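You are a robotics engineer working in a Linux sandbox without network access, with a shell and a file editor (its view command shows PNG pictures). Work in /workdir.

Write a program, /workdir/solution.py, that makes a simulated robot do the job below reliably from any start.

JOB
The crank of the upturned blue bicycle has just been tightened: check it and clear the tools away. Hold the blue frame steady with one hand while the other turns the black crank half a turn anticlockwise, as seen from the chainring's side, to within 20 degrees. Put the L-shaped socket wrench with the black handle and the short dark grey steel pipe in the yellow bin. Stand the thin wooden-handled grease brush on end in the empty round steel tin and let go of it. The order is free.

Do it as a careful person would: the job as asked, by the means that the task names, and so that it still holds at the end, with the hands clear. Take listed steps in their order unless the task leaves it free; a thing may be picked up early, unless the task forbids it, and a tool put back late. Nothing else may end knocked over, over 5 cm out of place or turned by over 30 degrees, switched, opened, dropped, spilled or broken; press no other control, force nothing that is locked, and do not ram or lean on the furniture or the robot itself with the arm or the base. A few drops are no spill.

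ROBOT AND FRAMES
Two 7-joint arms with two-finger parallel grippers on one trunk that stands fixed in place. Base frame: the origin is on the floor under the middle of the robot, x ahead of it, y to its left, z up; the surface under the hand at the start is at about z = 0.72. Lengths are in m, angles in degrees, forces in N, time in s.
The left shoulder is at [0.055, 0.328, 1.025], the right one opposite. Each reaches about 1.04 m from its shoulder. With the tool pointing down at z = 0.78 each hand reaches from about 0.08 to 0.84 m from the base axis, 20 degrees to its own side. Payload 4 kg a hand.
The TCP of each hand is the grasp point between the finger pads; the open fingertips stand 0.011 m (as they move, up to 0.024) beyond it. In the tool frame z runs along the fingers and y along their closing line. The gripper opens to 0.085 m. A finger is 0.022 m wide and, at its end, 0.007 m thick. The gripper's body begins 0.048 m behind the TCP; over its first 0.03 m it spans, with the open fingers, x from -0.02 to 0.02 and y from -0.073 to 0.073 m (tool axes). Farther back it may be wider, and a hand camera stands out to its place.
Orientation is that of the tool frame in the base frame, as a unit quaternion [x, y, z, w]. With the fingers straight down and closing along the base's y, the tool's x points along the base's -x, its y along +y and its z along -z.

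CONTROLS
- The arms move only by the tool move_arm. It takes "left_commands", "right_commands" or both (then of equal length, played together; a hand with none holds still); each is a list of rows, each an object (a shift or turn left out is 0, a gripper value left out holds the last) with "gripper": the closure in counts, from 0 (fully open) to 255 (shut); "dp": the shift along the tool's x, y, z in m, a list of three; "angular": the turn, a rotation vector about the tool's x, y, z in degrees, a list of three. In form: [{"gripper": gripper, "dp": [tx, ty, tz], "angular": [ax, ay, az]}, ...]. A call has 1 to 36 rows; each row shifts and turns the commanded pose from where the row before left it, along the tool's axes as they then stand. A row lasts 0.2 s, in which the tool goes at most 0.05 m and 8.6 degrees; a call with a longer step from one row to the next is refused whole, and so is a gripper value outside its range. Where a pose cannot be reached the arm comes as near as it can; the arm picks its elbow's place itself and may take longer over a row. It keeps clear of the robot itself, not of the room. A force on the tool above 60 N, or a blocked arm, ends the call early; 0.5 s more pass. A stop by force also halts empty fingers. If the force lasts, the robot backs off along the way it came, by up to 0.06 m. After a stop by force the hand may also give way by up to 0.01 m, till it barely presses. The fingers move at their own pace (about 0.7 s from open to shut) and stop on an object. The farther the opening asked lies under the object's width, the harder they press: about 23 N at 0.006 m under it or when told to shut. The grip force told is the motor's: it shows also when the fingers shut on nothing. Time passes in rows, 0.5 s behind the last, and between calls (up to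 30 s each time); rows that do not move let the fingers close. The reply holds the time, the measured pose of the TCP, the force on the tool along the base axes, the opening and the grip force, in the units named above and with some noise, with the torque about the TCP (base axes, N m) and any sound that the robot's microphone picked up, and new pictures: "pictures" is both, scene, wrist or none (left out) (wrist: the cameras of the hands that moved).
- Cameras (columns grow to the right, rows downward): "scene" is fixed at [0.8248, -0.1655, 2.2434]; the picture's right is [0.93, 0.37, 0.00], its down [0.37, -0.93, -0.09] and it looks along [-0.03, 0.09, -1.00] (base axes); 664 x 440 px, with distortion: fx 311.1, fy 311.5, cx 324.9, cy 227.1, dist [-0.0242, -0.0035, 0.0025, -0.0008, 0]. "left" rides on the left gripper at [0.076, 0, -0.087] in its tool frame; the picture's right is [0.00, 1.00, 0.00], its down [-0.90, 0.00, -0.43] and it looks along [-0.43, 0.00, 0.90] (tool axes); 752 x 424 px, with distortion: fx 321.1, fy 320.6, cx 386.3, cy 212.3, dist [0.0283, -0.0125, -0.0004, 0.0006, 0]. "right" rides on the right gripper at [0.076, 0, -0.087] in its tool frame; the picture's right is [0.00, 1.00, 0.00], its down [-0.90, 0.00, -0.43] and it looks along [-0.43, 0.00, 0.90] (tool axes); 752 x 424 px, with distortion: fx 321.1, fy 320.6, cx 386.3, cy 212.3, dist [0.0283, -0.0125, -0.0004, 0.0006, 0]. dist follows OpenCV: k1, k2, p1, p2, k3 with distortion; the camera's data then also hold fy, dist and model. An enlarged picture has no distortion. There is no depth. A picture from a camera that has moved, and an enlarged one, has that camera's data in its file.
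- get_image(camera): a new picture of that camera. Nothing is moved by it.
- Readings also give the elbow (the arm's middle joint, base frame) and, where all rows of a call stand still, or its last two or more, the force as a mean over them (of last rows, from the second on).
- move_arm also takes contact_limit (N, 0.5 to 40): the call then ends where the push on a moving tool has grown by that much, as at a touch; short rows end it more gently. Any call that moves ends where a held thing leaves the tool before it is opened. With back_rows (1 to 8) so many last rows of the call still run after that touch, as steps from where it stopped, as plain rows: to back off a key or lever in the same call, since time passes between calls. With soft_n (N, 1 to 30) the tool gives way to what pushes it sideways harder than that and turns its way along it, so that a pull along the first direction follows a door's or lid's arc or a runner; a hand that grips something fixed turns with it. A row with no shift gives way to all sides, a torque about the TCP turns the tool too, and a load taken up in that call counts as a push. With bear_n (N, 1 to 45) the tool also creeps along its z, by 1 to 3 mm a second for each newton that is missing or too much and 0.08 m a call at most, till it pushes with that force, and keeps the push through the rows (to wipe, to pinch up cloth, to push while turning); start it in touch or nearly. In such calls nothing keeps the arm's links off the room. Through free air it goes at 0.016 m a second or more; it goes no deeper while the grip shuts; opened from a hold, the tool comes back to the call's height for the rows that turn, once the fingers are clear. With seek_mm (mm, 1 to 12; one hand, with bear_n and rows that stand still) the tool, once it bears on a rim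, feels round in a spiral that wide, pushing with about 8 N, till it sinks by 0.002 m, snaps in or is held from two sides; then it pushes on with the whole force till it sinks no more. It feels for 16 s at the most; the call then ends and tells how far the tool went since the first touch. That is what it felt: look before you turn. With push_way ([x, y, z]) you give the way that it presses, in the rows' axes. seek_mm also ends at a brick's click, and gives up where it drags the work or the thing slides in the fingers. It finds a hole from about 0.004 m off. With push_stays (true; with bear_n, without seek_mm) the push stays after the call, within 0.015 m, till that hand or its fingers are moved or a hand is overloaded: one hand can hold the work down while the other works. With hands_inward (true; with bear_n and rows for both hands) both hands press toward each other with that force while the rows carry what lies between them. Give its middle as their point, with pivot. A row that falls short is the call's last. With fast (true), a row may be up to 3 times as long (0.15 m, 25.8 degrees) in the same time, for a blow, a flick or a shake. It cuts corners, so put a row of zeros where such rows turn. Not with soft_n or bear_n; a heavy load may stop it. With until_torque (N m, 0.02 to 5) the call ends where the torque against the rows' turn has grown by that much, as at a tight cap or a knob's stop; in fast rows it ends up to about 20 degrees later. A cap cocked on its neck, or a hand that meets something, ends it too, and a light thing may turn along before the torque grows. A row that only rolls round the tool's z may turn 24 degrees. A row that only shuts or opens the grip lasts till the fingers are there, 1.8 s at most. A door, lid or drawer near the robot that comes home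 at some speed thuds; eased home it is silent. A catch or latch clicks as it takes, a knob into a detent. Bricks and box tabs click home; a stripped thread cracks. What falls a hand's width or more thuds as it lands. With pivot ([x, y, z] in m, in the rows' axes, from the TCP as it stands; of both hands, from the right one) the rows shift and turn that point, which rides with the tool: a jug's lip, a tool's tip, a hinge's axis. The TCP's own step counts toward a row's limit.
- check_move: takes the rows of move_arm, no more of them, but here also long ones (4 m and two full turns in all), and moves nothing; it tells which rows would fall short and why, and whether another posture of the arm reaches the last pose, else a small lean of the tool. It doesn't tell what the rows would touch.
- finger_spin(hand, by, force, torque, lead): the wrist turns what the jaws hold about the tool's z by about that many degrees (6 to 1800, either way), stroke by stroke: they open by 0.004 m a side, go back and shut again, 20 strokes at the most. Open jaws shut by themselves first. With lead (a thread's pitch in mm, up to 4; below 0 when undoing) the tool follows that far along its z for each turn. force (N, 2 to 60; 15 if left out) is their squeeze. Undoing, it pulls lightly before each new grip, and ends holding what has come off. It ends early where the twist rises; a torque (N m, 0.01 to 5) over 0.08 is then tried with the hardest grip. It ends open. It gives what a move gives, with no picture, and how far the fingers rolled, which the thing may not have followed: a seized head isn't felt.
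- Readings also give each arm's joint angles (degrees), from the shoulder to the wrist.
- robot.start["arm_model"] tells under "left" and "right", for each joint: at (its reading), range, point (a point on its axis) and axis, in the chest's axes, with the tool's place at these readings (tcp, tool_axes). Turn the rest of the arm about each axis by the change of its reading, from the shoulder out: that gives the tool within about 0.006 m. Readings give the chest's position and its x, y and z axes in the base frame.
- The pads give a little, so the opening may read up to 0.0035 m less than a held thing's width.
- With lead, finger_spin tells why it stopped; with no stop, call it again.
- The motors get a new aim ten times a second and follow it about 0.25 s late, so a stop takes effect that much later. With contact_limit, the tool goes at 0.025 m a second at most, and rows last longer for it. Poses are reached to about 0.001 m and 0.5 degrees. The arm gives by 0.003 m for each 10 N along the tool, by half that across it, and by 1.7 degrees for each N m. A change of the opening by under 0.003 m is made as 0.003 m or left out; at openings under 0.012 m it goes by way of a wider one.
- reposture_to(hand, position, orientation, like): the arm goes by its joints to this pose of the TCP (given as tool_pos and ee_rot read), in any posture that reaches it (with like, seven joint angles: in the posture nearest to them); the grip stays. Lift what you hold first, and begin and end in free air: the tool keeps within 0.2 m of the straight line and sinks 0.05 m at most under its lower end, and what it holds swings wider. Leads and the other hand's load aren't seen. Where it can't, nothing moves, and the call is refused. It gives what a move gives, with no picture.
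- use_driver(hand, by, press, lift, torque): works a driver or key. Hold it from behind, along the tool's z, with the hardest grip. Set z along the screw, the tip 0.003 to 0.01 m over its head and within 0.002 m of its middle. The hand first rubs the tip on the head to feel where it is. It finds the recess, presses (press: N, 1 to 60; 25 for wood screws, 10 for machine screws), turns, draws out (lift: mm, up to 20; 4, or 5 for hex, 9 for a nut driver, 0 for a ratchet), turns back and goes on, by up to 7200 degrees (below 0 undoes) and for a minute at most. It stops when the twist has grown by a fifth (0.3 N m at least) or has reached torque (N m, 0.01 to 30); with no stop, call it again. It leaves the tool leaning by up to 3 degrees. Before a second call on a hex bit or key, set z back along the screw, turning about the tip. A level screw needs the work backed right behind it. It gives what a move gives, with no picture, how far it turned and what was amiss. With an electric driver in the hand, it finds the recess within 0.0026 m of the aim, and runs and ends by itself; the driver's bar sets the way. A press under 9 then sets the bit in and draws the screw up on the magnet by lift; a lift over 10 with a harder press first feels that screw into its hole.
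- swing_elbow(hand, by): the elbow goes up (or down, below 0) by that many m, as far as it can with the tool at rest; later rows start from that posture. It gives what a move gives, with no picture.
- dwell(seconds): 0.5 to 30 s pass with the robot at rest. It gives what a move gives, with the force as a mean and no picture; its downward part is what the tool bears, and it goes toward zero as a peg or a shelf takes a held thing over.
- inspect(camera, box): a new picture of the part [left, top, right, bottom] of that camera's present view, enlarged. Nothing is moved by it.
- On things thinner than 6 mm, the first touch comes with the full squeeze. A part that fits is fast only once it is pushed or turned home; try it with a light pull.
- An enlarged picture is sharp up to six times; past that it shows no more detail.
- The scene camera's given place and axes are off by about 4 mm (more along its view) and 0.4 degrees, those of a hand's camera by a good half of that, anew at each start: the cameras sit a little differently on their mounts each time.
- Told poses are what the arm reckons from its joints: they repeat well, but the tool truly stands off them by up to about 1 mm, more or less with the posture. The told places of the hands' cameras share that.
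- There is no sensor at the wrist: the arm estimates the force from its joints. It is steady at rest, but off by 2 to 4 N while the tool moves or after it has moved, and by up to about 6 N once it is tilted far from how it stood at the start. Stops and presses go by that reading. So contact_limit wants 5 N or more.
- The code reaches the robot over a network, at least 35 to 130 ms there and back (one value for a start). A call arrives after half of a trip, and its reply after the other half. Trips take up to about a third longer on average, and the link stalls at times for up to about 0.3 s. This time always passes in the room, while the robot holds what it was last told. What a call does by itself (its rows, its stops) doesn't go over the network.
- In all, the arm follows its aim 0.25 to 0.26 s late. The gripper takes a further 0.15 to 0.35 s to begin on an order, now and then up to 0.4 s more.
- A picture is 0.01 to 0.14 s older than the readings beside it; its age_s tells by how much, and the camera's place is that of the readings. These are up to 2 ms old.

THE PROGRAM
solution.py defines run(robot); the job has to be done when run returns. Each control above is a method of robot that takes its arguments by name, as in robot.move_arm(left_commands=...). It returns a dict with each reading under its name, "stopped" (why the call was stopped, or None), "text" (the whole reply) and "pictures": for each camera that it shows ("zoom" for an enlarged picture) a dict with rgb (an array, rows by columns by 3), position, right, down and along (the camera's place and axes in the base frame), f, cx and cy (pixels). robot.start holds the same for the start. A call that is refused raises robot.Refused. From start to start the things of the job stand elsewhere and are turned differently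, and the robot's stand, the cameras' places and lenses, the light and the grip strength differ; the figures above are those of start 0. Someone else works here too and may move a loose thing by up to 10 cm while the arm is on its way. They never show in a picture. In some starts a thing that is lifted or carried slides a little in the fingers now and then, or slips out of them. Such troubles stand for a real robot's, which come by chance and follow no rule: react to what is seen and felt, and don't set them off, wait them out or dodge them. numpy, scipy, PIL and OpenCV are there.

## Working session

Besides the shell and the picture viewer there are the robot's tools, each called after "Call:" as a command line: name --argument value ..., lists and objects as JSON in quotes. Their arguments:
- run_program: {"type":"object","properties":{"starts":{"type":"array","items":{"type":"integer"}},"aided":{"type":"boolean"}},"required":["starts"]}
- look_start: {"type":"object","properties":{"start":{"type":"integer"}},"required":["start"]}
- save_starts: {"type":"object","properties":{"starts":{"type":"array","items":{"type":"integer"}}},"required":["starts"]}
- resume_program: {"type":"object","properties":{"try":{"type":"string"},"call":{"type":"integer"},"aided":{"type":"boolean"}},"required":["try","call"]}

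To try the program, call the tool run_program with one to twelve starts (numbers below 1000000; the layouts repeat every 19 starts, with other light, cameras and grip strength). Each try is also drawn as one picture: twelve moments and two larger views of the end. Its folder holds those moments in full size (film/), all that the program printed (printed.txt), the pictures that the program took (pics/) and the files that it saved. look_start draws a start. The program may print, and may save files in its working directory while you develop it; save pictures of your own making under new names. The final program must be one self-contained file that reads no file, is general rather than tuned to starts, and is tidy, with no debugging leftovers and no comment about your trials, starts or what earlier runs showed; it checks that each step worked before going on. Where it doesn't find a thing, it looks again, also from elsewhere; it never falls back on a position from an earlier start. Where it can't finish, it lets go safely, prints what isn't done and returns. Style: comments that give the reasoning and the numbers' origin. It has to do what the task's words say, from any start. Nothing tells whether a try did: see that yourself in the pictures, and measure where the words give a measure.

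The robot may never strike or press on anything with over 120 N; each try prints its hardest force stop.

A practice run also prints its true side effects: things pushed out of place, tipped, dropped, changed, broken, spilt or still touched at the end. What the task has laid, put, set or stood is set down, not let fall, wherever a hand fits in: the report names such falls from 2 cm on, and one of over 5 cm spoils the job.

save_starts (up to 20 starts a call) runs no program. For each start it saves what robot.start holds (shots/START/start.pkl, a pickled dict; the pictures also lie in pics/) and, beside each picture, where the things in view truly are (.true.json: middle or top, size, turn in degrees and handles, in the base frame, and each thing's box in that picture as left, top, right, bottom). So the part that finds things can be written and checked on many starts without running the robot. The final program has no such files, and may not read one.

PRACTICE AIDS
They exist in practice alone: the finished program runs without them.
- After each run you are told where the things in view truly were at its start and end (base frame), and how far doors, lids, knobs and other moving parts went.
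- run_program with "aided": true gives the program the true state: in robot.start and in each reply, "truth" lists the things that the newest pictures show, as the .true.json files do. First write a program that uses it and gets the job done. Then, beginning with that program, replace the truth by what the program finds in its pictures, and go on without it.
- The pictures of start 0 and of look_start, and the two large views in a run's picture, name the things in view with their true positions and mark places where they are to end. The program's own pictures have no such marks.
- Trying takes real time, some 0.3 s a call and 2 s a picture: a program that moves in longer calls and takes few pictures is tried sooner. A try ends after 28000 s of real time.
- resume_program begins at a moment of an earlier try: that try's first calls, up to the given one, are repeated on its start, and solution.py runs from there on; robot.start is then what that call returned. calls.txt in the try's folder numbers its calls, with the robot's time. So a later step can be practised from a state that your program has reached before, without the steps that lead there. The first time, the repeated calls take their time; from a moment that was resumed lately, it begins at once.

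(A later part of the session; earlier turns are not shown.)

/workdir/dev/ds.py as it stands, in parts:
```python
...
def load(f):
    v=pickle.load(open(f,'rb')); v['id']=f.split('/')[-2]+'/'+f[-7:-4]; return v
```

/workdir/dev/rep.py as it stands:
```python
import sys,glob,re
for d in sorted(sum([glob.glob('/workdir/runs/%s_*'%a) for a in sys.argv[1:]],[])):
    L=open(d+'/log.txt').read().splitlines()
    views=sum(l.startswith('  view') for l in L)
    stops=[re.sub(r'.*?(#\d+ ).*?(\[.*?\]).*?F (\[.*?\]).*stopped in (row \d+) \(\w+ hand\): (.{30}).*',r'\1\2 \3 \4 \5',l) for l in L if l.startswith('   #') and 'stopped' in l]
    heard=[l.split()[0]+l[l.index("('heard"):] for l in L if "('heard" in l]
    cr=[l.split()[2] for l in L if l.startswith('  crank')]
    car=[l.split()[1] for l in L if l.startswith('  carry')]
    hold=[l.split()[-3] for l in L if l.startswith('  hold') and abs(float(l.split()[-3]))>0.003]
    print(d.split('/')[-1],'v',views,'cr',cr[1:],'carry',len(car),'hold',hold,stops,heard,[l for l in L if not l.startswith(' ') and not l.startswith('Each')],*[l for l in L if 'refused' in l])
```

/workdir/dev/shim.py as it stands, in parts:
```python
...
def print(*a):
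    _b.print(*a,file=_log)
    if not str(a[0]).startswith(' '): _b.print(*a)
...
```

Call:
run_program --starts '[28,34,36,38,41,48,54,61]'

```text
start 28: the program ran to its end; ended at 331 s after 148 calls; force stops 0; side effects: none; picture: runs/019_start28/film.png
truly, at the start (base frame, m): bicycle frame middle [0.969, 0.11, 1.018], turned -90.0 degrees; crank middle [0.914, 0.061, 1.289], turned to -0.5 degrees (shut 0.0, open 360.0); socket wrench middle [0.753, -0.122, 0.73], turned -168.0 degrees; spares bin middle [0.478, 0.372, 0.782], turned -45.0 degrees; steel pipe middle [0.797, -0.184, 0.732], turned -157.0 degrees; grease brush middle [0.477, -0.194, 0.727], turned 13.0 degrees; open tin middle [0.436, -0.419, 0.757], turned -118.0 degrees
truly, at the end (base frame, m): bicycle frame middle [0.969, 0.11, 1.018], turned -90.0 degrees; crank middle [0.91, 0.083, 1.278], turned to 179.1 degrees (shut 0.0, open 360.0); socket wrench middle [0.465, 0.381, 0.734], turned -136.0 degrees; spares bin middle [0.478, 0.372, 0.782], turned -45.0 degrees; steel pipe middle [0.443, 0.388, 0.746], turned -141.0 degrees; grease brush middle [0.425, -0.451, 0.807], turned 67.0 degrees; open tin middle [0.435, -0.42, 0.757], turned -118.0 degrees; pedal middle [0.363, -0.741, 0.73], turned -10.0 degrees
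truly, parts that move: crank turns from 0 (shut) to 360 (open) degrees: -0.5 at the start, -1.4 to 179.1 on the way, 179.1 at the end; chain turns from -100 (shut) to 100 (open) degrees: 4.4 at the start, 4.4 to 4.6 on the way, 4.6 at the end; rear derailleur turns from -14 (shut) to 14 (open) degrees: -0.4 at the start, -1 to -0.4 on the way, -1 at the end; chain turns from -100 (shut) to 100 (open) degrees: 4.4 at the start, 4.4 to 4.6 on the way, 4.6 at the end; chain turns from -100 (shut) to 100 (open) degrees: -7.9 at the start, -7.9 to -7.9 on the way, -7.9 at the end; chain turns from -100 (shut) to 100 (open) degrees: 13.7 at the start, 13.7 to 13.7 on the way, 13.7 at the end; chain turns from -100 (shut) to 100 (open) degrees: 3.9 at the start, 3.6 to 3.9 on the way, 3.6 at the end; chain turns from -100 (shut) to 100 (open) degrees: 8.6 at the start, 8.6 to 8.8 on the way, 8.8 at the end
Each step is seen to be done.

start 34: the program ran to its end; ended at 380 s after 175 calls; force stops 0; side effects: none; picture: runs/019_start34/film.png
truly, at the start (base frame, m): bicycle frame middle [0.969, 0.11, 1.018], turned -90.0 degrees; crank middle [0.914, 0.061, 1.289], turned to -0.5 degrees (shut 0.0, open 360.0); socket wrench middle [0.753, -0.122, 0.73], turned -168.0 degrees; spares bin middle [0.413, 0.33, 0.782], turned -86.0 degrees; steel pipe middle [0.797, -0.184, 0.732], turned -157.0 degrees; grease brush middle [0.473, -0.053, 0.727], turned -89.0 degrees; open tin middle [0.376, -0.363, 0.757], turned 178.0 degrees
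truly, at the end (base frame, m): bicycle frame middle [0.969, 0.11, 1.018], turned -90.0 degrees; crank middle [0.91, 0.083, 1.278], turned to 180.0 degrees (shut 0.0, open 360.0); socket wrench middle [0.408, 0.34, 0.734], turned 7.0 degrees; spares bin middle [0.413, 0.33, 0.782], turned -86.0 degrees; steel pipe middle [0.395, 0.329, 0.746], turned -177.0 degrees; grease brush middle [0.368, -0.397, 0.807], turned 89.0 degrees; open tin middle [0.376, -0.364, 0.757], turned 177.0 degrees; pedal middle [0.363, -0.741, 0.73], turned -10.0 degrees
truly, parts that move: crank turns from 0 (shut) to 360 (open) degrees: -0.5 at the start, -1.4 to 180 on the way, 180 at the end; chain turns from -100 (shut) to 100 (open) degrees: 8.6 at the start, 4.6 to 8.6 on the way, 4.6 at the end; chain turns from -100 (shut) to 100 (open) degrees: 4.4 at the start, 4.4 to 4.6 on the way, 4.6 at the end; chain turns from -100 (shut) to 100 (open) degrees: 8.6 at the start, 8.6 to 8.8 on the way, 8.8 at the end; rear derailleur turns from -14 (shut) to 14 (open) degrees: -0.4 at the start, -1 to -0.4 on the way, -1 at the end; chain turns from -100 (shut) to 100 (open) degrees: -7.9 at the start, -7.9 to -7.4 on the way, -7.4 at the end; chain turns from -100 (shut) to 100 (open) degrees: 13.7 at the start, 13.7 to 13.7 on the way, 13.7 at the end; chain turns from -100 (shut) to 100 (open) degrees: 3.9 at the start, 3.6 to 3.9 on the way, 3.6 at the end
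Looking again: the grease brush is no longer where it was.
Looking again: the grease brush left the fingers.
Each step is seen to be done.

start 36: the program ran to its end; ended at 337 s after 154 calls; force stops 0; side effects: none; picture: runs/019_start36/film.png
truly, at the start (base frame, m): bicycle frame middle [0.969, 0.11, 1.018], turned -90.0 degrees; crank middle [0.914, 0.061, 1.289], turned to -0.5 degrees (shut 0.0, open 360.0); socket wrench middle [0.753, -0.122, 0.73], turned -168.0 degrees; spares bin middle [0.372, 0.31, 0.782], turned -115.0 degrees; steel pipe middle [0.797, -0.184, 0.732], turned -157.0 degrees; grease brush middle [0.369, -0.13, 0.727], turned -177.0 degrees; open tin middle [0.559, -0.114, 0.757], turned 12.0 degrees
truly, at the end (base frame, m): bicycle frame middle [0.969, 0.11, 1.018], turned -90.0 degrees; crank middle [0.91, 0.083, 1.278], turned to 179.4 degrees (shut 0.0, open 360.0); socket wrench middle [0.361, 0.301, 0.734], turned -24.0 degrees; spares bin middle [0.372, 0.31, 0.782], turned -116.0 degrees; steel pipe middle [0.389, 0.365, 0.736], turned -25.0 degrees; grease brush middle [0.56, -0.079, 0.806], turned -89.0 degrees; open tin middle [0.559, -0.113, 0.757], turned 11.0 degrees; black bicycle middle [0.516, 0.876, 1.161], turned -90.0 degrees; pedal middle [0.363, -0.741, 0.73], turned -10.0 degrees
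truly, parts that move: crank turns from 0 (shut) to 360 (open) degrees: -0.5 at the start, -1.4 to 179.4 on the way, 179.4 at the end; chain turns from -100 (shut) to 100 (open) degrees: 8.6 at the start, -3.6 to 8.6 on the way, -3.6 at the end; chain turns from -100 (shut) to 100 (open) degrees: 4.4 at the start, 4.4 to 4.6 on the way, 4.6 at the end; chain turns from -100 (shut) to 100 (open) degrees: 8.6 at the start, 8.6 to 8.8 on the way, 8.8 at the end; rear derailleur turns from -14 (shut) to 14 (open) degrees: -0.4 at the start, -1 to -0.4 on the way, -1 at the end; chain turns from -100 (shut) to 100 (open) degrees: -7.9 at the start, -7.9 to -7.4 on the way, -7.4 at the end; chain turns from -100 (shut) to 100 (open) degrees: 13.7 at the start, 13.7 to 13.7 on the way, 13.7 at the end; chain turns from -100 (shut) to 100 (open) degrees: 3.9 at the start, 3.6 to 3.9 on the way, 3.6 at the end
Each step is seen to be done.

start 38: the program ran to its end; ended at 358 s after 162 calls; force stops 0; side effects: none; picture: runs/019_start38/film.png
truly, at the start (base frame, m): bicycle frame middle [0.969, 0.11, 1.018], turned -90.0 degrees; crank middle [0.914, 0.061, 1.289], turned to -0.5 degrees (shut 0.0, open 360.0); socket wrench middle [0.753, -0.122, 0.73], turned -168.0 degrees; spares bin middle [0.363, 0.399, 0.782], turned -156.0 degrees; steel pipe middle [0.797, -0.184, 0.732], turned -157.0 degrees; grease brush middle [0.515, -0.037, 0.727], turned 100.0 degrees; open tin middle [0.406, -0.388, 0.757], turned 108.0 degrees
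truly, at the end (base frame, m): bicycle frame middle [0.97, 0.11, 1.018], turned -90.0 degrees; crank middle [0.91, 0.083, 1.278], turned to 179.1 degrees (shut 0.0, open 360.0); socket wrench middle [0.347, 0.398, 0.734], turned -66.0 degrees; spares bin middle [0.363, 0.399, 0.782], turned -156.0 degrees; steel pipe middle [0.414, 0.416, 0.736], turned -66.0 degrees; grease brush middle [0.397, -0.421, 0.807], turned 75.0 degrees; open tin middle [0.406, -0.389, 0.757], turned 107.0 degrees; black bicycle middle [0.516, 0.876, 1.161], turned -90.0 degrees; pedal middle [0.363, -0.741, 0.73], turned -10.0 degrees
truly, parts that move: crank turns from 0 (shut) to 360 (open) degrees: -0.5 at the start, -1.4 to 179.1 on the way, 179.1 at the end; chain turns from -100 (shut) to 100 (open) degrees: 8.6 at the start, -3.6 to 8.6 on the way, -3.6 at the end; chain turns from -100 (shut) to 100 (open) degrees: 4.4 at the start, 4.4 to 4.6 on the way, 4.6 at the end; chain turns from -100 (shut) to 100 (open) degrees: 8.6 at the start, 8.6 to 8.8 on the way, 8.8 at the end; rear derailleur turns from -14 (shut) to 14 (open) degrees: -0.4 at the start, -1 to -0.4 on the way, -1 at the end; chain turns from -100 (shut) to 100 (open) degrees: -7.9 at the start, -7.9 to -7.4 on the way, -7.4 at the end; chain turns from -100 (shut) to 100 (open) degrees: 13.7 at the start, 13.7 to 13.7 on the way, 13.7 at the end; chain turns from -100 (shut) to 100 (open) degrees: 3.9 at the start, 3.6 to 3.9 on the way, 3.6 at the end
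Each step is seen to be done.

start 41: the program ran to its end; ended at 376 s after 164 calls; force stops 0; side effects: none; picture: runs/019_start41/film.png
truly, at the start (base frame, m): bicycle frame middle [0.969, 0.06, 1.018], turned -90.0 degrees; crank middle [0.914, 0.011, 1.289], turned to -0.5 degrees (shut 0.0, open 360.0); socket wrench middle [0.753, -0.172, 0.73], turned -168.0 degrees; spares bin middle [0.332, 0.256, 0.782], turned 101.0 degrees; steel pipe middle [0.797, -0.234, 0.732], turned -157.0 degrees; grease brush middle [0.389, 0.02, 0.727], turned -177.0 degrees; open tin middle [0.426, -0.352, 0.757], turned -159.0 degrees
truly, at the end (base frame, m): bicycle frame middle [0.969, 0.06, 1.018], turned -90.0 degrees; crank middle [0.91, 0.033, 1.278], turned to 179.3 degrees (shut 0.0, open 360.0); socket wrench middle [0.339, 0.241, 0.734], turned 12.0 degrees; spares bin middle [0.332, 0.256, 0.782], turned 101.0 degrees; steel pipe middle [0.34, 0.242, 0.745], turned -175.0 degrees; grease brush middle [0.411, -0.382, 0.807], turned 67.0 degrees; open tin middle [0.426, -0.352, 0.757], turned -159.0 degrees
truly, parts that move: crank turns from 0 (shut) to 360 (open) degrees: -0.5 at the start, -1 to 179.3 on the way, 179.3 at the end; lower fork legs slides from 0 (shut) to 35 (open) mm: 0.5 at the start, 0.4 to 0.5 on the way, 0.4 at the end; rear derailleur turns from -14 (shut) to 14 (open) degrees: -0.4 at the start, -0.4 to -0.4 on the way, -0.4 at the end; chain turns from -100 (shut) to 100 (open) degrees: 13.7 at the start, 13.7 to 13.7 on the way, 13.7 at the end; chain turns from -100 (shut) to 100 (open) degrees: -7.9 at the start, -7.9 to -7.9 on the way, -7.9 at the end; chain turns from -100 (shut) to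 100 (open) degrees: 3.9 at the start, 3.6 to 3.9 on the way, 3.6 at the end; chain turns from -100 (shut) to 100 (open) degrees: 4.4 at the start, 4.4 to 4.5 on the way, 4.5 at the end; chain turns from -100 (shut) to 100 (open) degrees: -3.3 at the start, -3.8 to -3.3 on the way, -3.8 at the end
Looking again: the grease brush lies 0.009 m and 179 degrees off the plan.
Looking again: the grease brush lies 0.056 m and 179 degrees off the plan.
Each step is seen to be done.

start 48: the program ran to its end; ended at 325 s after 143 calls; force stops 0; side effects: none; picture: runs/019_start48/film.png
truly, at the start (base frame, m): bicycle frame middle [0.969, 0.06, 1.018], turned -90.0 degrees; crank middle [0.914, 0.011, 1.289], turned to -0.5 degrees (shut 0.0, open 360.0); socket wrench middle [0.753, -0.172, 0.73], turned -168.0 degrees; spares bin middle [0.338, 0.383, 0.782], turned 115.0 degrees; steel pipe middle [0.797, -0.234, 0.732], turned -157.0 degrees; grease brush middle [0.335, -0.219, 0.727], turned 1.0 degrees; open tin middle [0.435, -0.422, 0.757], turned 25.0 degrees
truly, at the end (base frame, m): bicycle frame middle [0.969, 0.06, 1.018], turned -90.0 degrees; crank middle [0.91, 0.033, 1.278], turned to 180.2 degrees (shut 0.0, open 360.0); socket wrench middle [0.338, 0.399, 0.734], turned -156.0 degrees; spares bin middle [0.338, 0.383, 0.782], turned 115.0 degrees; steel pipe middle [0.328, 0.423, 0.747], turned -158.0 degrees; grease brush middle [0.426, -0.457, 0.807], turned 80.0 degrees; open tin middle [0.435, -0.425, 0.757], turned 24.0 degrees; black bicycle middle [0.516, 0.826, 1.161], turned -90.0 degrees
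truly, parts that move: crank turns from 0 (shut) to 360 (open) degrees: -0.5 at the start, -0.9 to 180.2 on the way, 180.2 at the end; lower fork legs slides from 0 (shut) to 35 (open) mm: 0.5 at the start, 0.4 to 0.5 on the way, 0.4 at the end; rear derailleur turns from -14 (shut) to 14 (open) degrees: -0.4 at the start, -0.4 to -0.4 on the way, -0.4 at the end; chain turns from -100 (shut) to 100 (open) degrees: 13.7 at the start, 13.7 to 13.7 on the way, 13.7 at the end; chain turns from -100 (shut) to 100 (open) degrees: -7.9 at the start, -7.9 to -7.9 on the way, -7.9 at the end; chain turns from -100 (shut) to 100 (open) degrees: 4.4 at the start, 4.4 to 4.5 on the way, 4.5 at the end; chain turns from -100 (shut) to 100 (open) degrees: 3.9 at the start, 3.6 to 3.9 on the way, 3.6 at the end; chain turns from -100 (shut) to 100 (open) degrees: -3.3 at the start, -3.8 to -3.3 on the way, -3.8 at the end
Each step is seen to be done.

start 54: the program ran to its end; ended at 363 s after 169 calls; force stops 0; side effects: none; picture: runs/019_start54/film.png
truly, at the start (base frame, m): bicycle frame middle [0.969, 0.06, 1.018], turned -90.0 degrees; crank middle [0.914, 0.011, 1.289], turned to -0.5 degrees (shut 0.0, open 360.0); socket wrench middle [0.753, -0.172, 0.73], turned -168.0 degrees; spares bin middle [0.335, 0.217, 0.782], turned -56.0 degrees; steel pipe middle [0.797, -0.234, 0.732], turned -157.0 degrees; grease brush middle [0.321, -0.144, 0.727], turned -24.0 degrees; open tin middle [0.357, -0.257, 0.757], turned 38.0 degrees
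truly, at the end (base frame, m): bicycle frame middle [0.969, 0.06, 1.018], turned -90.0 degrees; crank middle [0.91, 0.033, 1.278], turned to 179.5 degrees (shut 0.0, open 360.0); socket wrench middle [0.329, 0.229, 0.734], turned -146.0 degrees; spares bin middle [0.335, 0.217, 0.782], turned -56.0 degrees; steel pipe middle [0.318, 0.251, 0.748], turned -147.0 degrees; grease brush middle [0.331, -0.279, 0.807], turned 31.0 degrees; open tin middle [0.356, -0.258, 0.757], turned 38.0 degrees; black bicycle middle [0.516, 0.826, 1.161], turned -90.0 degrees
truly, parts that move: crank turns from 0 (shut) to 360 (open) degrees: -0.5 at the start, -0.9 to 179.5 on the way, 179.5 at the end; lower fork legs slides from 0 (shut) to 35 (open) mm: 0.5 at the start, 0.4 to 0.5 on the way, 0.4 at the end; rear derailleur turns from -14 (shut) to 14 (open) degrees: -0.4 at the start, -0.4 to -0.4 on the way, -0.4 at the end; chain turns from -100 (shut) to 100 (open) degrees: 13.7 at the start, 13.7 to 13.7 on the way, 13.7 at the end; chain turns from -100 (shut) to 100 (open) degrees: 4.4 at the start, 4.4 to 4.5 on the way, 4.5 at the end; chain turns from -100 (shut) to 100 (open) degrees: 3.9 at the start, 3.6 to 3.9 on the way, 3.6 at the end; chain turns from -100 (shut) to 100 (open) degrees: -7.9 at the start, -7.9 to -7.9 on the way, -7.9 at the end; chain turns from -100 (shut) to 100 (open) degrees: -3.3 at the start, -3.8 to -3.3 on the way, -3.8 at the end
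Looking again: the grease brush is no longer where it was.
Each step is seen to be done.

start 61: the program ran to its end; ended at 337 s after 145 calls; force stops 0; side effects: none; picture: runs/019_start61/film.png
truly, at the start (base frame, m): bicycle frame middle [0.969, 0.11, 1.018], turned -90.0 degrees; crank middle [0.914, 0.061, 1.289], turned to -0.5 degrees (shut 0.0, open 360.0); socket wrench middle [0.753, -0.122, 0.73], turned -168.0 degrees; spares bin middle [0.375, 0.346, 0.782], turned -30.0 degrees; steel pipe middle [0.797, -0.184, 0.732], turned -157.0 degrees; grease brush middle [0.459, 0.013, 0.727], turned -123.0 degrees; open tin middle [0.419, -0.215, 0.757], turned 64.0 degrees
truly, at the end (base frame, m): bicycle frame middle [0.969, 0.11, 1.018], turned -90.0 degrees; crank middle [0.91, 0.083, 1.278], turned to 179.5 degrees (shut 0.0, open 360.0); socket wrench middle [0.362, 0.353, 0.734], turned -120.0 degrees; spares bin middle [0.375, 0.346, 0.782], turned -30.0 degrees; steel pipe middle [0.337, 0.361, 0.747], turned -123.0 degrees; grease brush middle [0.455, -0.216, 0.807], turned -175.0 degrees; open tin middle [0.422, -0.216, 0.757], turned 66.0 degrees; black bicycle middle [0.516, 0.876, 1.161], turned -90.0 degrees; pedal middle [0.363, -0.741, 0.73], turned -10.0 degrees
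truly, parts that move: crank turns from 0 (shut) to 360 (open) degrees: -0.5 at the start, -1.4 to 179.5 on the way, 179.5 at the end; chain turns from -100 (shut) to 100 (open) degrees: 4.4 at the start, 0.1 to 4.6 on the way, 0.1 at the end; rear derailleur turns from -14 (shut) to 14 (open) degrees: -0.4 at the start, -1 to -0.4 on the way, -1 at the end; chain turns from -100 (shut) to 100 (open) degrees: 4.4 at the start, 4.4 to 4.6 on the way, 4.6 at the end; chain turns from -100 (shut) to 100 (open) degrees: -7.9 at the start, -7.9 to -7.9 on the way, -7.9 at the end; chain turns from -100 (shut) to 100 (open) degrees: 13.7 at the start, 13.7 to 13.7 on the way, 13.7 at the end; chain turns from -100 (shut) to 100 (open) degrees: 8.6 at the start, 8.6 to 8.8 on the way, 8.8 at the end; chain turns from -100 (shut) to 100 (open) degrees: 3.9 at the start, 3.6 to 3.9 on the way, 3.6 at the end
Each step is seen to be done.
```

```bash
cd /workdir && python3 dev/rep.py 019 | sed 's/#refused reposture_to it found no way there; nothing moved//g' | cut -c1-500; grep -n "view\|find grease\|Looking\|plan grease" runs/019_start41/log.txt | cut -c1-220; echo; grep -n "left the fingers" -B14 -A8 runs/019_start34/log.txt | cut -c1-220
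```

```text
019_start28 v 29 cr ['1.0'] carry 5 hold [] ['#103 [0.4447, 0.3776, 0.7607] [0.5, -0.1, -1.8] row 4 the force on the tool changed ', '#133 [0.4297, -0.4399, 0.8576] [-2.3, 1.1, 2.0] row 5 the force on the tool changed '] [] []        
019_start34 v 33 cr ['0.0'] carry 3 hold ['0.005'] ['#101 [0.3889, 0.3277, 0.7598] [-1.1, 1.1, 0.1] row 4 the force on the tool changed ', '#135 [0.5143, -0.0098, 0.7881] [1.7, 1.1, 0.8] row 4 the held thing left the tool; ', '#163 [0.369, -0.3829, 0.8636] [1.4, -2.0, 2.6] row 5 the force on the tool changed '] [] ['Looking again: the grease brush is no longer where it was.', 'Looking again: the grease brush left the fingers.']        
019_start36 v 30 cr ['0.5'] carry 6 hold [] ['#107 [0.3791, 0.3371, 0.7745] [-0.2, -0.3, -1.6] row 5 the force on the tool changed '] [] []        
019_start38 v 33 cr ['1.0'] carry 4 hold [] ['#120 [0.3934, 0.4038, 0.7745] [-0.1, 0.3, 0.9] row 5 the force on the tool changed '] [] []        
019_start41 v 35 cr ['1.0'] carry 5 hold [] ['#98 [0.3368, 0.2286, 0.7598] [1.6, 0.1, -1.6] row 4 the force on the tool changed '] [] ['Looking again: the grease brush lies 0.009 m and 179 degrees off the plan.', 'Looking again: the grease brush lies 0.056 m and 179 degrees off the plan.']                
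019_start48 v 27 cr ['-0.5'] carry 4 hold [] ['#96 [0.3325, 0.4113, 0.7623] [1.7, -0.2, -2.0] row 4 the force on the tool changed '] [] []            
019_start54 v 33 cr ['0.0'] carry 4 hold [] ['#99 [0.3222, 0.2421, 0.7718] [1.0, -2.3, -3.0] row 4 the force on the tool changed '] [] ['Looking again: the grease brush is no longer where it was.']            
019_start61 v 27 cr ['1.0'] carry 4 hold [] ['#101 [0.3442, 0.3545, 0.7616] [0.0, -0.2, 2.1] row 4 the force on the tool changed '] [] []        
5:  view 1 find_bike<turn_crank cpu 0
8:  view 2 find_bike<turn_crank cpu 1
11:  view 3 read_crank<turn_crank cpu 4
15:  view 4 read_crank<turn_crank cpu 4
37:  view 5 read_crank<turn_crank cpu 4
40:  view 6 read_crank<turn_crank cpu 4
48:  view 7 look_down<search cpu 4
53:  find grease brush | [0.3914, 0.0226] -177 0.72 1.00
56:  view 8 look_down<search cpu 8
61:  view 9 look_down<search cpu 10
69:  view 10 watch<take cpu 13
72:  view 11 watch<take cpu 14
78:  view 12 take<clear_away cpu 15
84:  view 13 carry<lay_in_bin cpu 16
89:  view 14 carry<lay_in_bin cpu 16
100:  view 15 look_down<search cpu 17
108:  view 16 watch<take cpu 20
112:  view 17 watch<take cpu 21
118:  view 18 take<clear_away cpu 21
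125:  view 19 carry<lay_in_bin cpu 21
130:  view 20 carry<lay_in_bin cpu 22
141:  view 21 look_down<search cpu 23
143:  plan grease brush place_in_tin left 0.54 [[0.927, 0.0, 0.375], [0.032, 0.0, 0.036]]
149:  view 22 watch<take cpu 24
150:  find grease brush | [0.3869, 0.0195] -177 0.77 0.98 | [0.387, 0.0196] -177 0.77 0.98
151:  view 23 watch<take cpu 25
152:  find grease brush | [0.3867, 0.0204] -178 0.78 0.99 | [0.3868, 0.0196] -177 0.76 0.99
154:  view 24 watch<take cpu 25
155:  find grease brush | [0.3966, 0.0162] 4 0.62 0.91 | [0.3894, 0.018] -177 0.40 0.82
156:  view 25 watch<take cpu 26
157:  find grease brush | [0.388, 0.0149] 5 0.60 0.88 | [0.3881, 0.0148] 5 0.60 0.88
158:  view 26 watch<take cpu 27
159:  find grease brush | [0.3749, 0.0137] 4 0.60 0.85 | [0.388, 0.0147] 5 0.59 0.88
160:Looking again: the grease brush lies 0.009 m and 179 degrees off the plan.
162:  plan grease brush place_in_tin left 0.84 [[0.866, -0.0, 0.5], [0.03, 0.0, 0.042]]
168:  view 27 watch<take cpu 28
169:  find grease brush | [0.3322, 0.0126] -176 0.75 1.00 | [0.3841, 0.0164] 5 0.59 1.00
170:  view 28 watch<take cpu 29
171:  find grease brush | [0.3323, 0.0125] -176 0.74 1.00 | [0.3325, 0.0126] -176 0.74 1.00
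172:Looking again: the grease brush lies 0.056 m and 179 degrees off the plan.
173:  plan grease brush place_in_tin left 0.36 [[0.927, -0.0, 0.375], [0.032, -0.0, 0.036]]
179:  view 29 watch<take cpu 30
180:  find grease brush | [0.3321, 0.01] -175 0.75 1.00 | [0.3322, 0.0101] -175 0.75 1.00
182:  view 30 watch<take cpu 31
183:  find grease brush | [0.3309, 0.0104] -175 0.85 0.82 | [0.3308, 0.0107] -176 0.85 0.82
188:  view 31 take<clear_away cpu 31
193:  view 32 look_down<stand_in_tin cpu 31
200:  view 33 carry<stand_in_tin cpu 32
214:  view 34 look_down<<genexpr> cpu 32
217:  view 35 look_down<<genexpr> cpu 32

161-   #124 t=300 repo r n=0 [0.3839, -0.3065, 1.1278] q 6 -3 -2 95 4 82 -1 F [0.0, 0.3, 0.5] o 0.0848 0.1 
162-   #125 t=303 repo r n=0 [0.3298, -0.5506, 1.1402] q -34 4 7 85 0 91 40 F [0.6, 0.7, 0.2] o 0.0848 0.1 
163-   #126 t=305 repo l n=0 [0.4151, 0.2928, 1.0427] q 14 4 29 108 -25 68 69 F [1.5, 2.2, 0.7] o 0.0252 0.0 
164-   #127 t=308 repo l n=0 [0.5003, 0.0356, 0.9448] q 43 26 32 105 -55 49 94 F [0.1, 1.6, 1.0] o 0.0252 0.1 
165-   #128 t=308 move l n=1 [0.5002, 0.0362, 0.9058] q 40 30 28 108 -61 45 101 F [0.7, 2.0, 0.2] o 0.0252 0.1 
166-  view 24 watch<take cpu 27
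167-  find grease brush | [0.5285, -0.0541] -73 0.69 1.00 | [0.5284, -0.0543] -73 0.69 1.00
168-   #130 t=310 move l n=4 [0.5083, 0.0118, 0.7872] q 36 44 20 109 -82 36 122 F [2.1, 1.9, 1.5] o 0.0252 0.0 
169-  view 25 watch<take cpu 27
170-  find grease brush | [0.5279, -0.0527] -73 0.74 0.91 | [0.5285, -0.0547] -73 0.75 0.91
171-   #132 t=312 move l n=1 [0.5083, 0.0118, 0.787] q 36 44 20 109 -82 36 122 F [2.1, 1.6, 1.4] o 0.0252 0.1 
172-   #133 t=314 move l n=2 cl [0.5142, -0.0102, 0.7478] q 36 50 17 106 -88 34 126 F [1.7, 1.3, 1.1] o 0.0252 0.1 
173-   #134 t=316 move l n=1 [0.5154, -0.01, 0.7476] q 36 50 17 106 -88 34 126 F [1.7, 1.6, 0.7] o 0.0123 35.5 
174-   #135 t=317 move l n=4 [0.5143, -0.0098, 0.7881] q 38 45 19 106 -80 36 117 F [1.7, 1.1, 0.8] o 0.0 26.6 stopped in row 4 (left hand): the held thing left the tool; the commanded pose is now the measured one
175:Looking again: the grease brush left the fingers.
176-   #136 t=319 move l n=6 [0.5143, -0.0097, 0.905] q 44 33 28 102 -60 45 94 F [1.5, 1.5, -0.3] o 0.0 26.4 
177-   #137 t=320 move l n=1 [0.5148, -0.0094, 0.9455] q 45 30 30 99 -54 49 88 F [1.4, 1.9, 0.1] o 0.0 26.3 
178-   #138 t=323 repo l n=0 [0.3294, 0.5503, 1.1405] q -4 4 40 85 -3 91 44 F [2.5, 0.6, 0.0] o 0.0 26.2 
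179-   #139 t=326 repo r n=0 [0.404, -0.3079, 1.1284] q -7 0 -15 92 4 82 -1 F [-0.5, 0.7, 0.9] o 0.0848 0.0 
180-   #140 t=329 repo r n=0 [0.4782, -0.066, 1.1156] q 35 15 -1 78 6 73 -23 F [-0.7, 0.4, -0.3] o 0.0848 0.2 
181-  view 26 look_down<search cpu 28
182-  find grease brush | [0.5264, -0.0514] -72 0.65 1.00 | [0.5265, -0.0515] -72 0.65 1.00
183-  plan grease brush place_in_tin right 0.37 [[0.866, -0.0, 0.5], [0.03, 0.0, 0.042]]
```

```bash
cd /workdir && cat > /tmp/show.py <<'E'
import sys,pickle,cv2,numpy as np
run=sys.argv[1]; ims=[]
for n in sys.argv[2:]:
    d=pickle.load(open(f'runs/{run}/v{int(n):03d}.pkl','rb'))
    im=np.ascontiguousarray(d['pic']['rgb'][...,::-1]); cv2.putText(im,n,(5,25),0,0.8,(0,0,255),2); ims.append(im)
if len(ims)%2: ims.append(ims[0]*0)
cv2.imwrite('v/show.png',np.vstack([np.hstack(ims[i:i+2]) for i in range(0,len(ims),2)]))
E
python3 /tmp/show.py 019_start41 23 24 26 27
```

```text
(no output)
```

View /workdir/v/show.png

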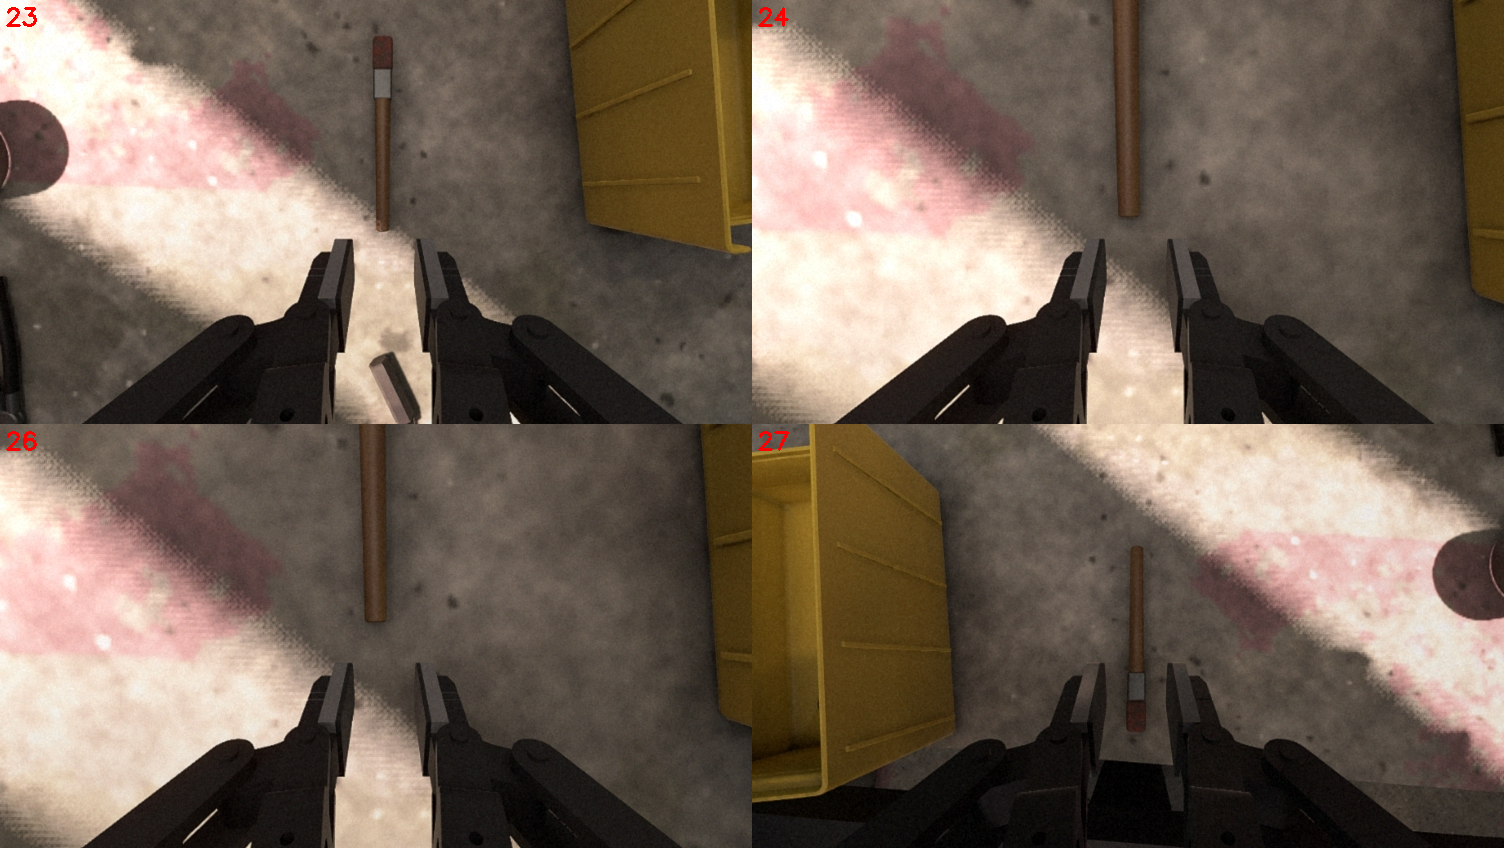

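```bash
cd /workdir/dev && python3 - <<'E'
import cv2,numpy as np
try:
    h=cv2.convexHull(np.zeros((0,2),np.int32)); print(h)
    cv2.fillConvexPoly(np.ones((5,5),np.float32),h,0); print('ok')
except Exception as e: print('ERR',str(e)[:200])
E
cp p0_head.py p0_head_v3.py; cp p3_eyes.py p3_eyes_v3.py; cp p4_job.py p4_job_v3.py; cp p2_arm.py p2_arm_v3.py; cp p1_shapes.py p1_shapes_v3.py
cat p0_head.py p1_shapes.py p3_eyes.py p2_arm.py p4_job.py | grep -v '# DEV$' | awk 'length>105 {print length": "$0}'
```

```text
None
ERR OpenCV(4.12.0) /io/opencv/modules/imgproc/src/drawing.cpp:2404: error: (-215:Assertion failed) points.checkVector(2, CV_32S) >= 0 in function 'fillConvexPoly'

106: # first spot be darker, warmer, yellower, greener or bluer than its second. A step in the logarithm of the
106:     return np.dstack([(gy * gy - gx * gx).mean(-1) * scale, -2 * (gx * gy).mean(-1) * scale, yellow, log])
110:         v = camera["cy"] + camera.get("fy", camera["f"]) * (y * gain + 2 * p2 * x * y + p1 * (r2 + 2 * y * y))
111:         edge = (first[..., 0] * (dx * dx - dy * dy) + first[..., 1] * 2 * dx * dy) / (dx * dx + dy * dy + 1e-9)
121:                   (1.5, YELLOWER, flanks(*handle)), (2, WARMER, band), (-1.5, EDGE, beyond(*handle) + beyond(*bristles)),
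110:     pose, _, _ = fit(views, sketch, likeliest(views, sketch, poses, 0.006, 12), (0, 0.003, 0.003, 0, 2, 2), 4)
106:     band = [(spot((x, 0, 0.005)), spot((inner, 0, 0.005))) for x, inner in ((0.028, 0.038), (0.06, 0.05))]
108:                   (1.5, DARKER / 2, [probe for bolt in bolts for probe in radial(bolt, 0.006, 0, True, 4)]))
112:     corners = [(0.011, y, z) for y, z in ((0.044, -0.0264), (0.044, 0.008), (0.0493, 0.008), (0.0493, -0.0264))]
109:     edges = [*zip(corners, corners[1:] + corners[:1]), ((-0.0105, 0.0427, -0.022), (-0.0105, 0.0427, 0.004))]
110:     sketch = Sketch(*[(1, EDGE, line(along(a, b, 0.003) * (1, way, 1))) for a, b in edges for way in (1, -1)])
106:         grips = [aimed((RING_RADIUS + 0.027, -CRANK_OUT, 0), np.cos(lean) * Y + np.sin(lean) * X, way * Z)
112:                                    pose, pose @ shift(z=-0.08)] for pose, middle in zip(poses, middles)], costs)
```

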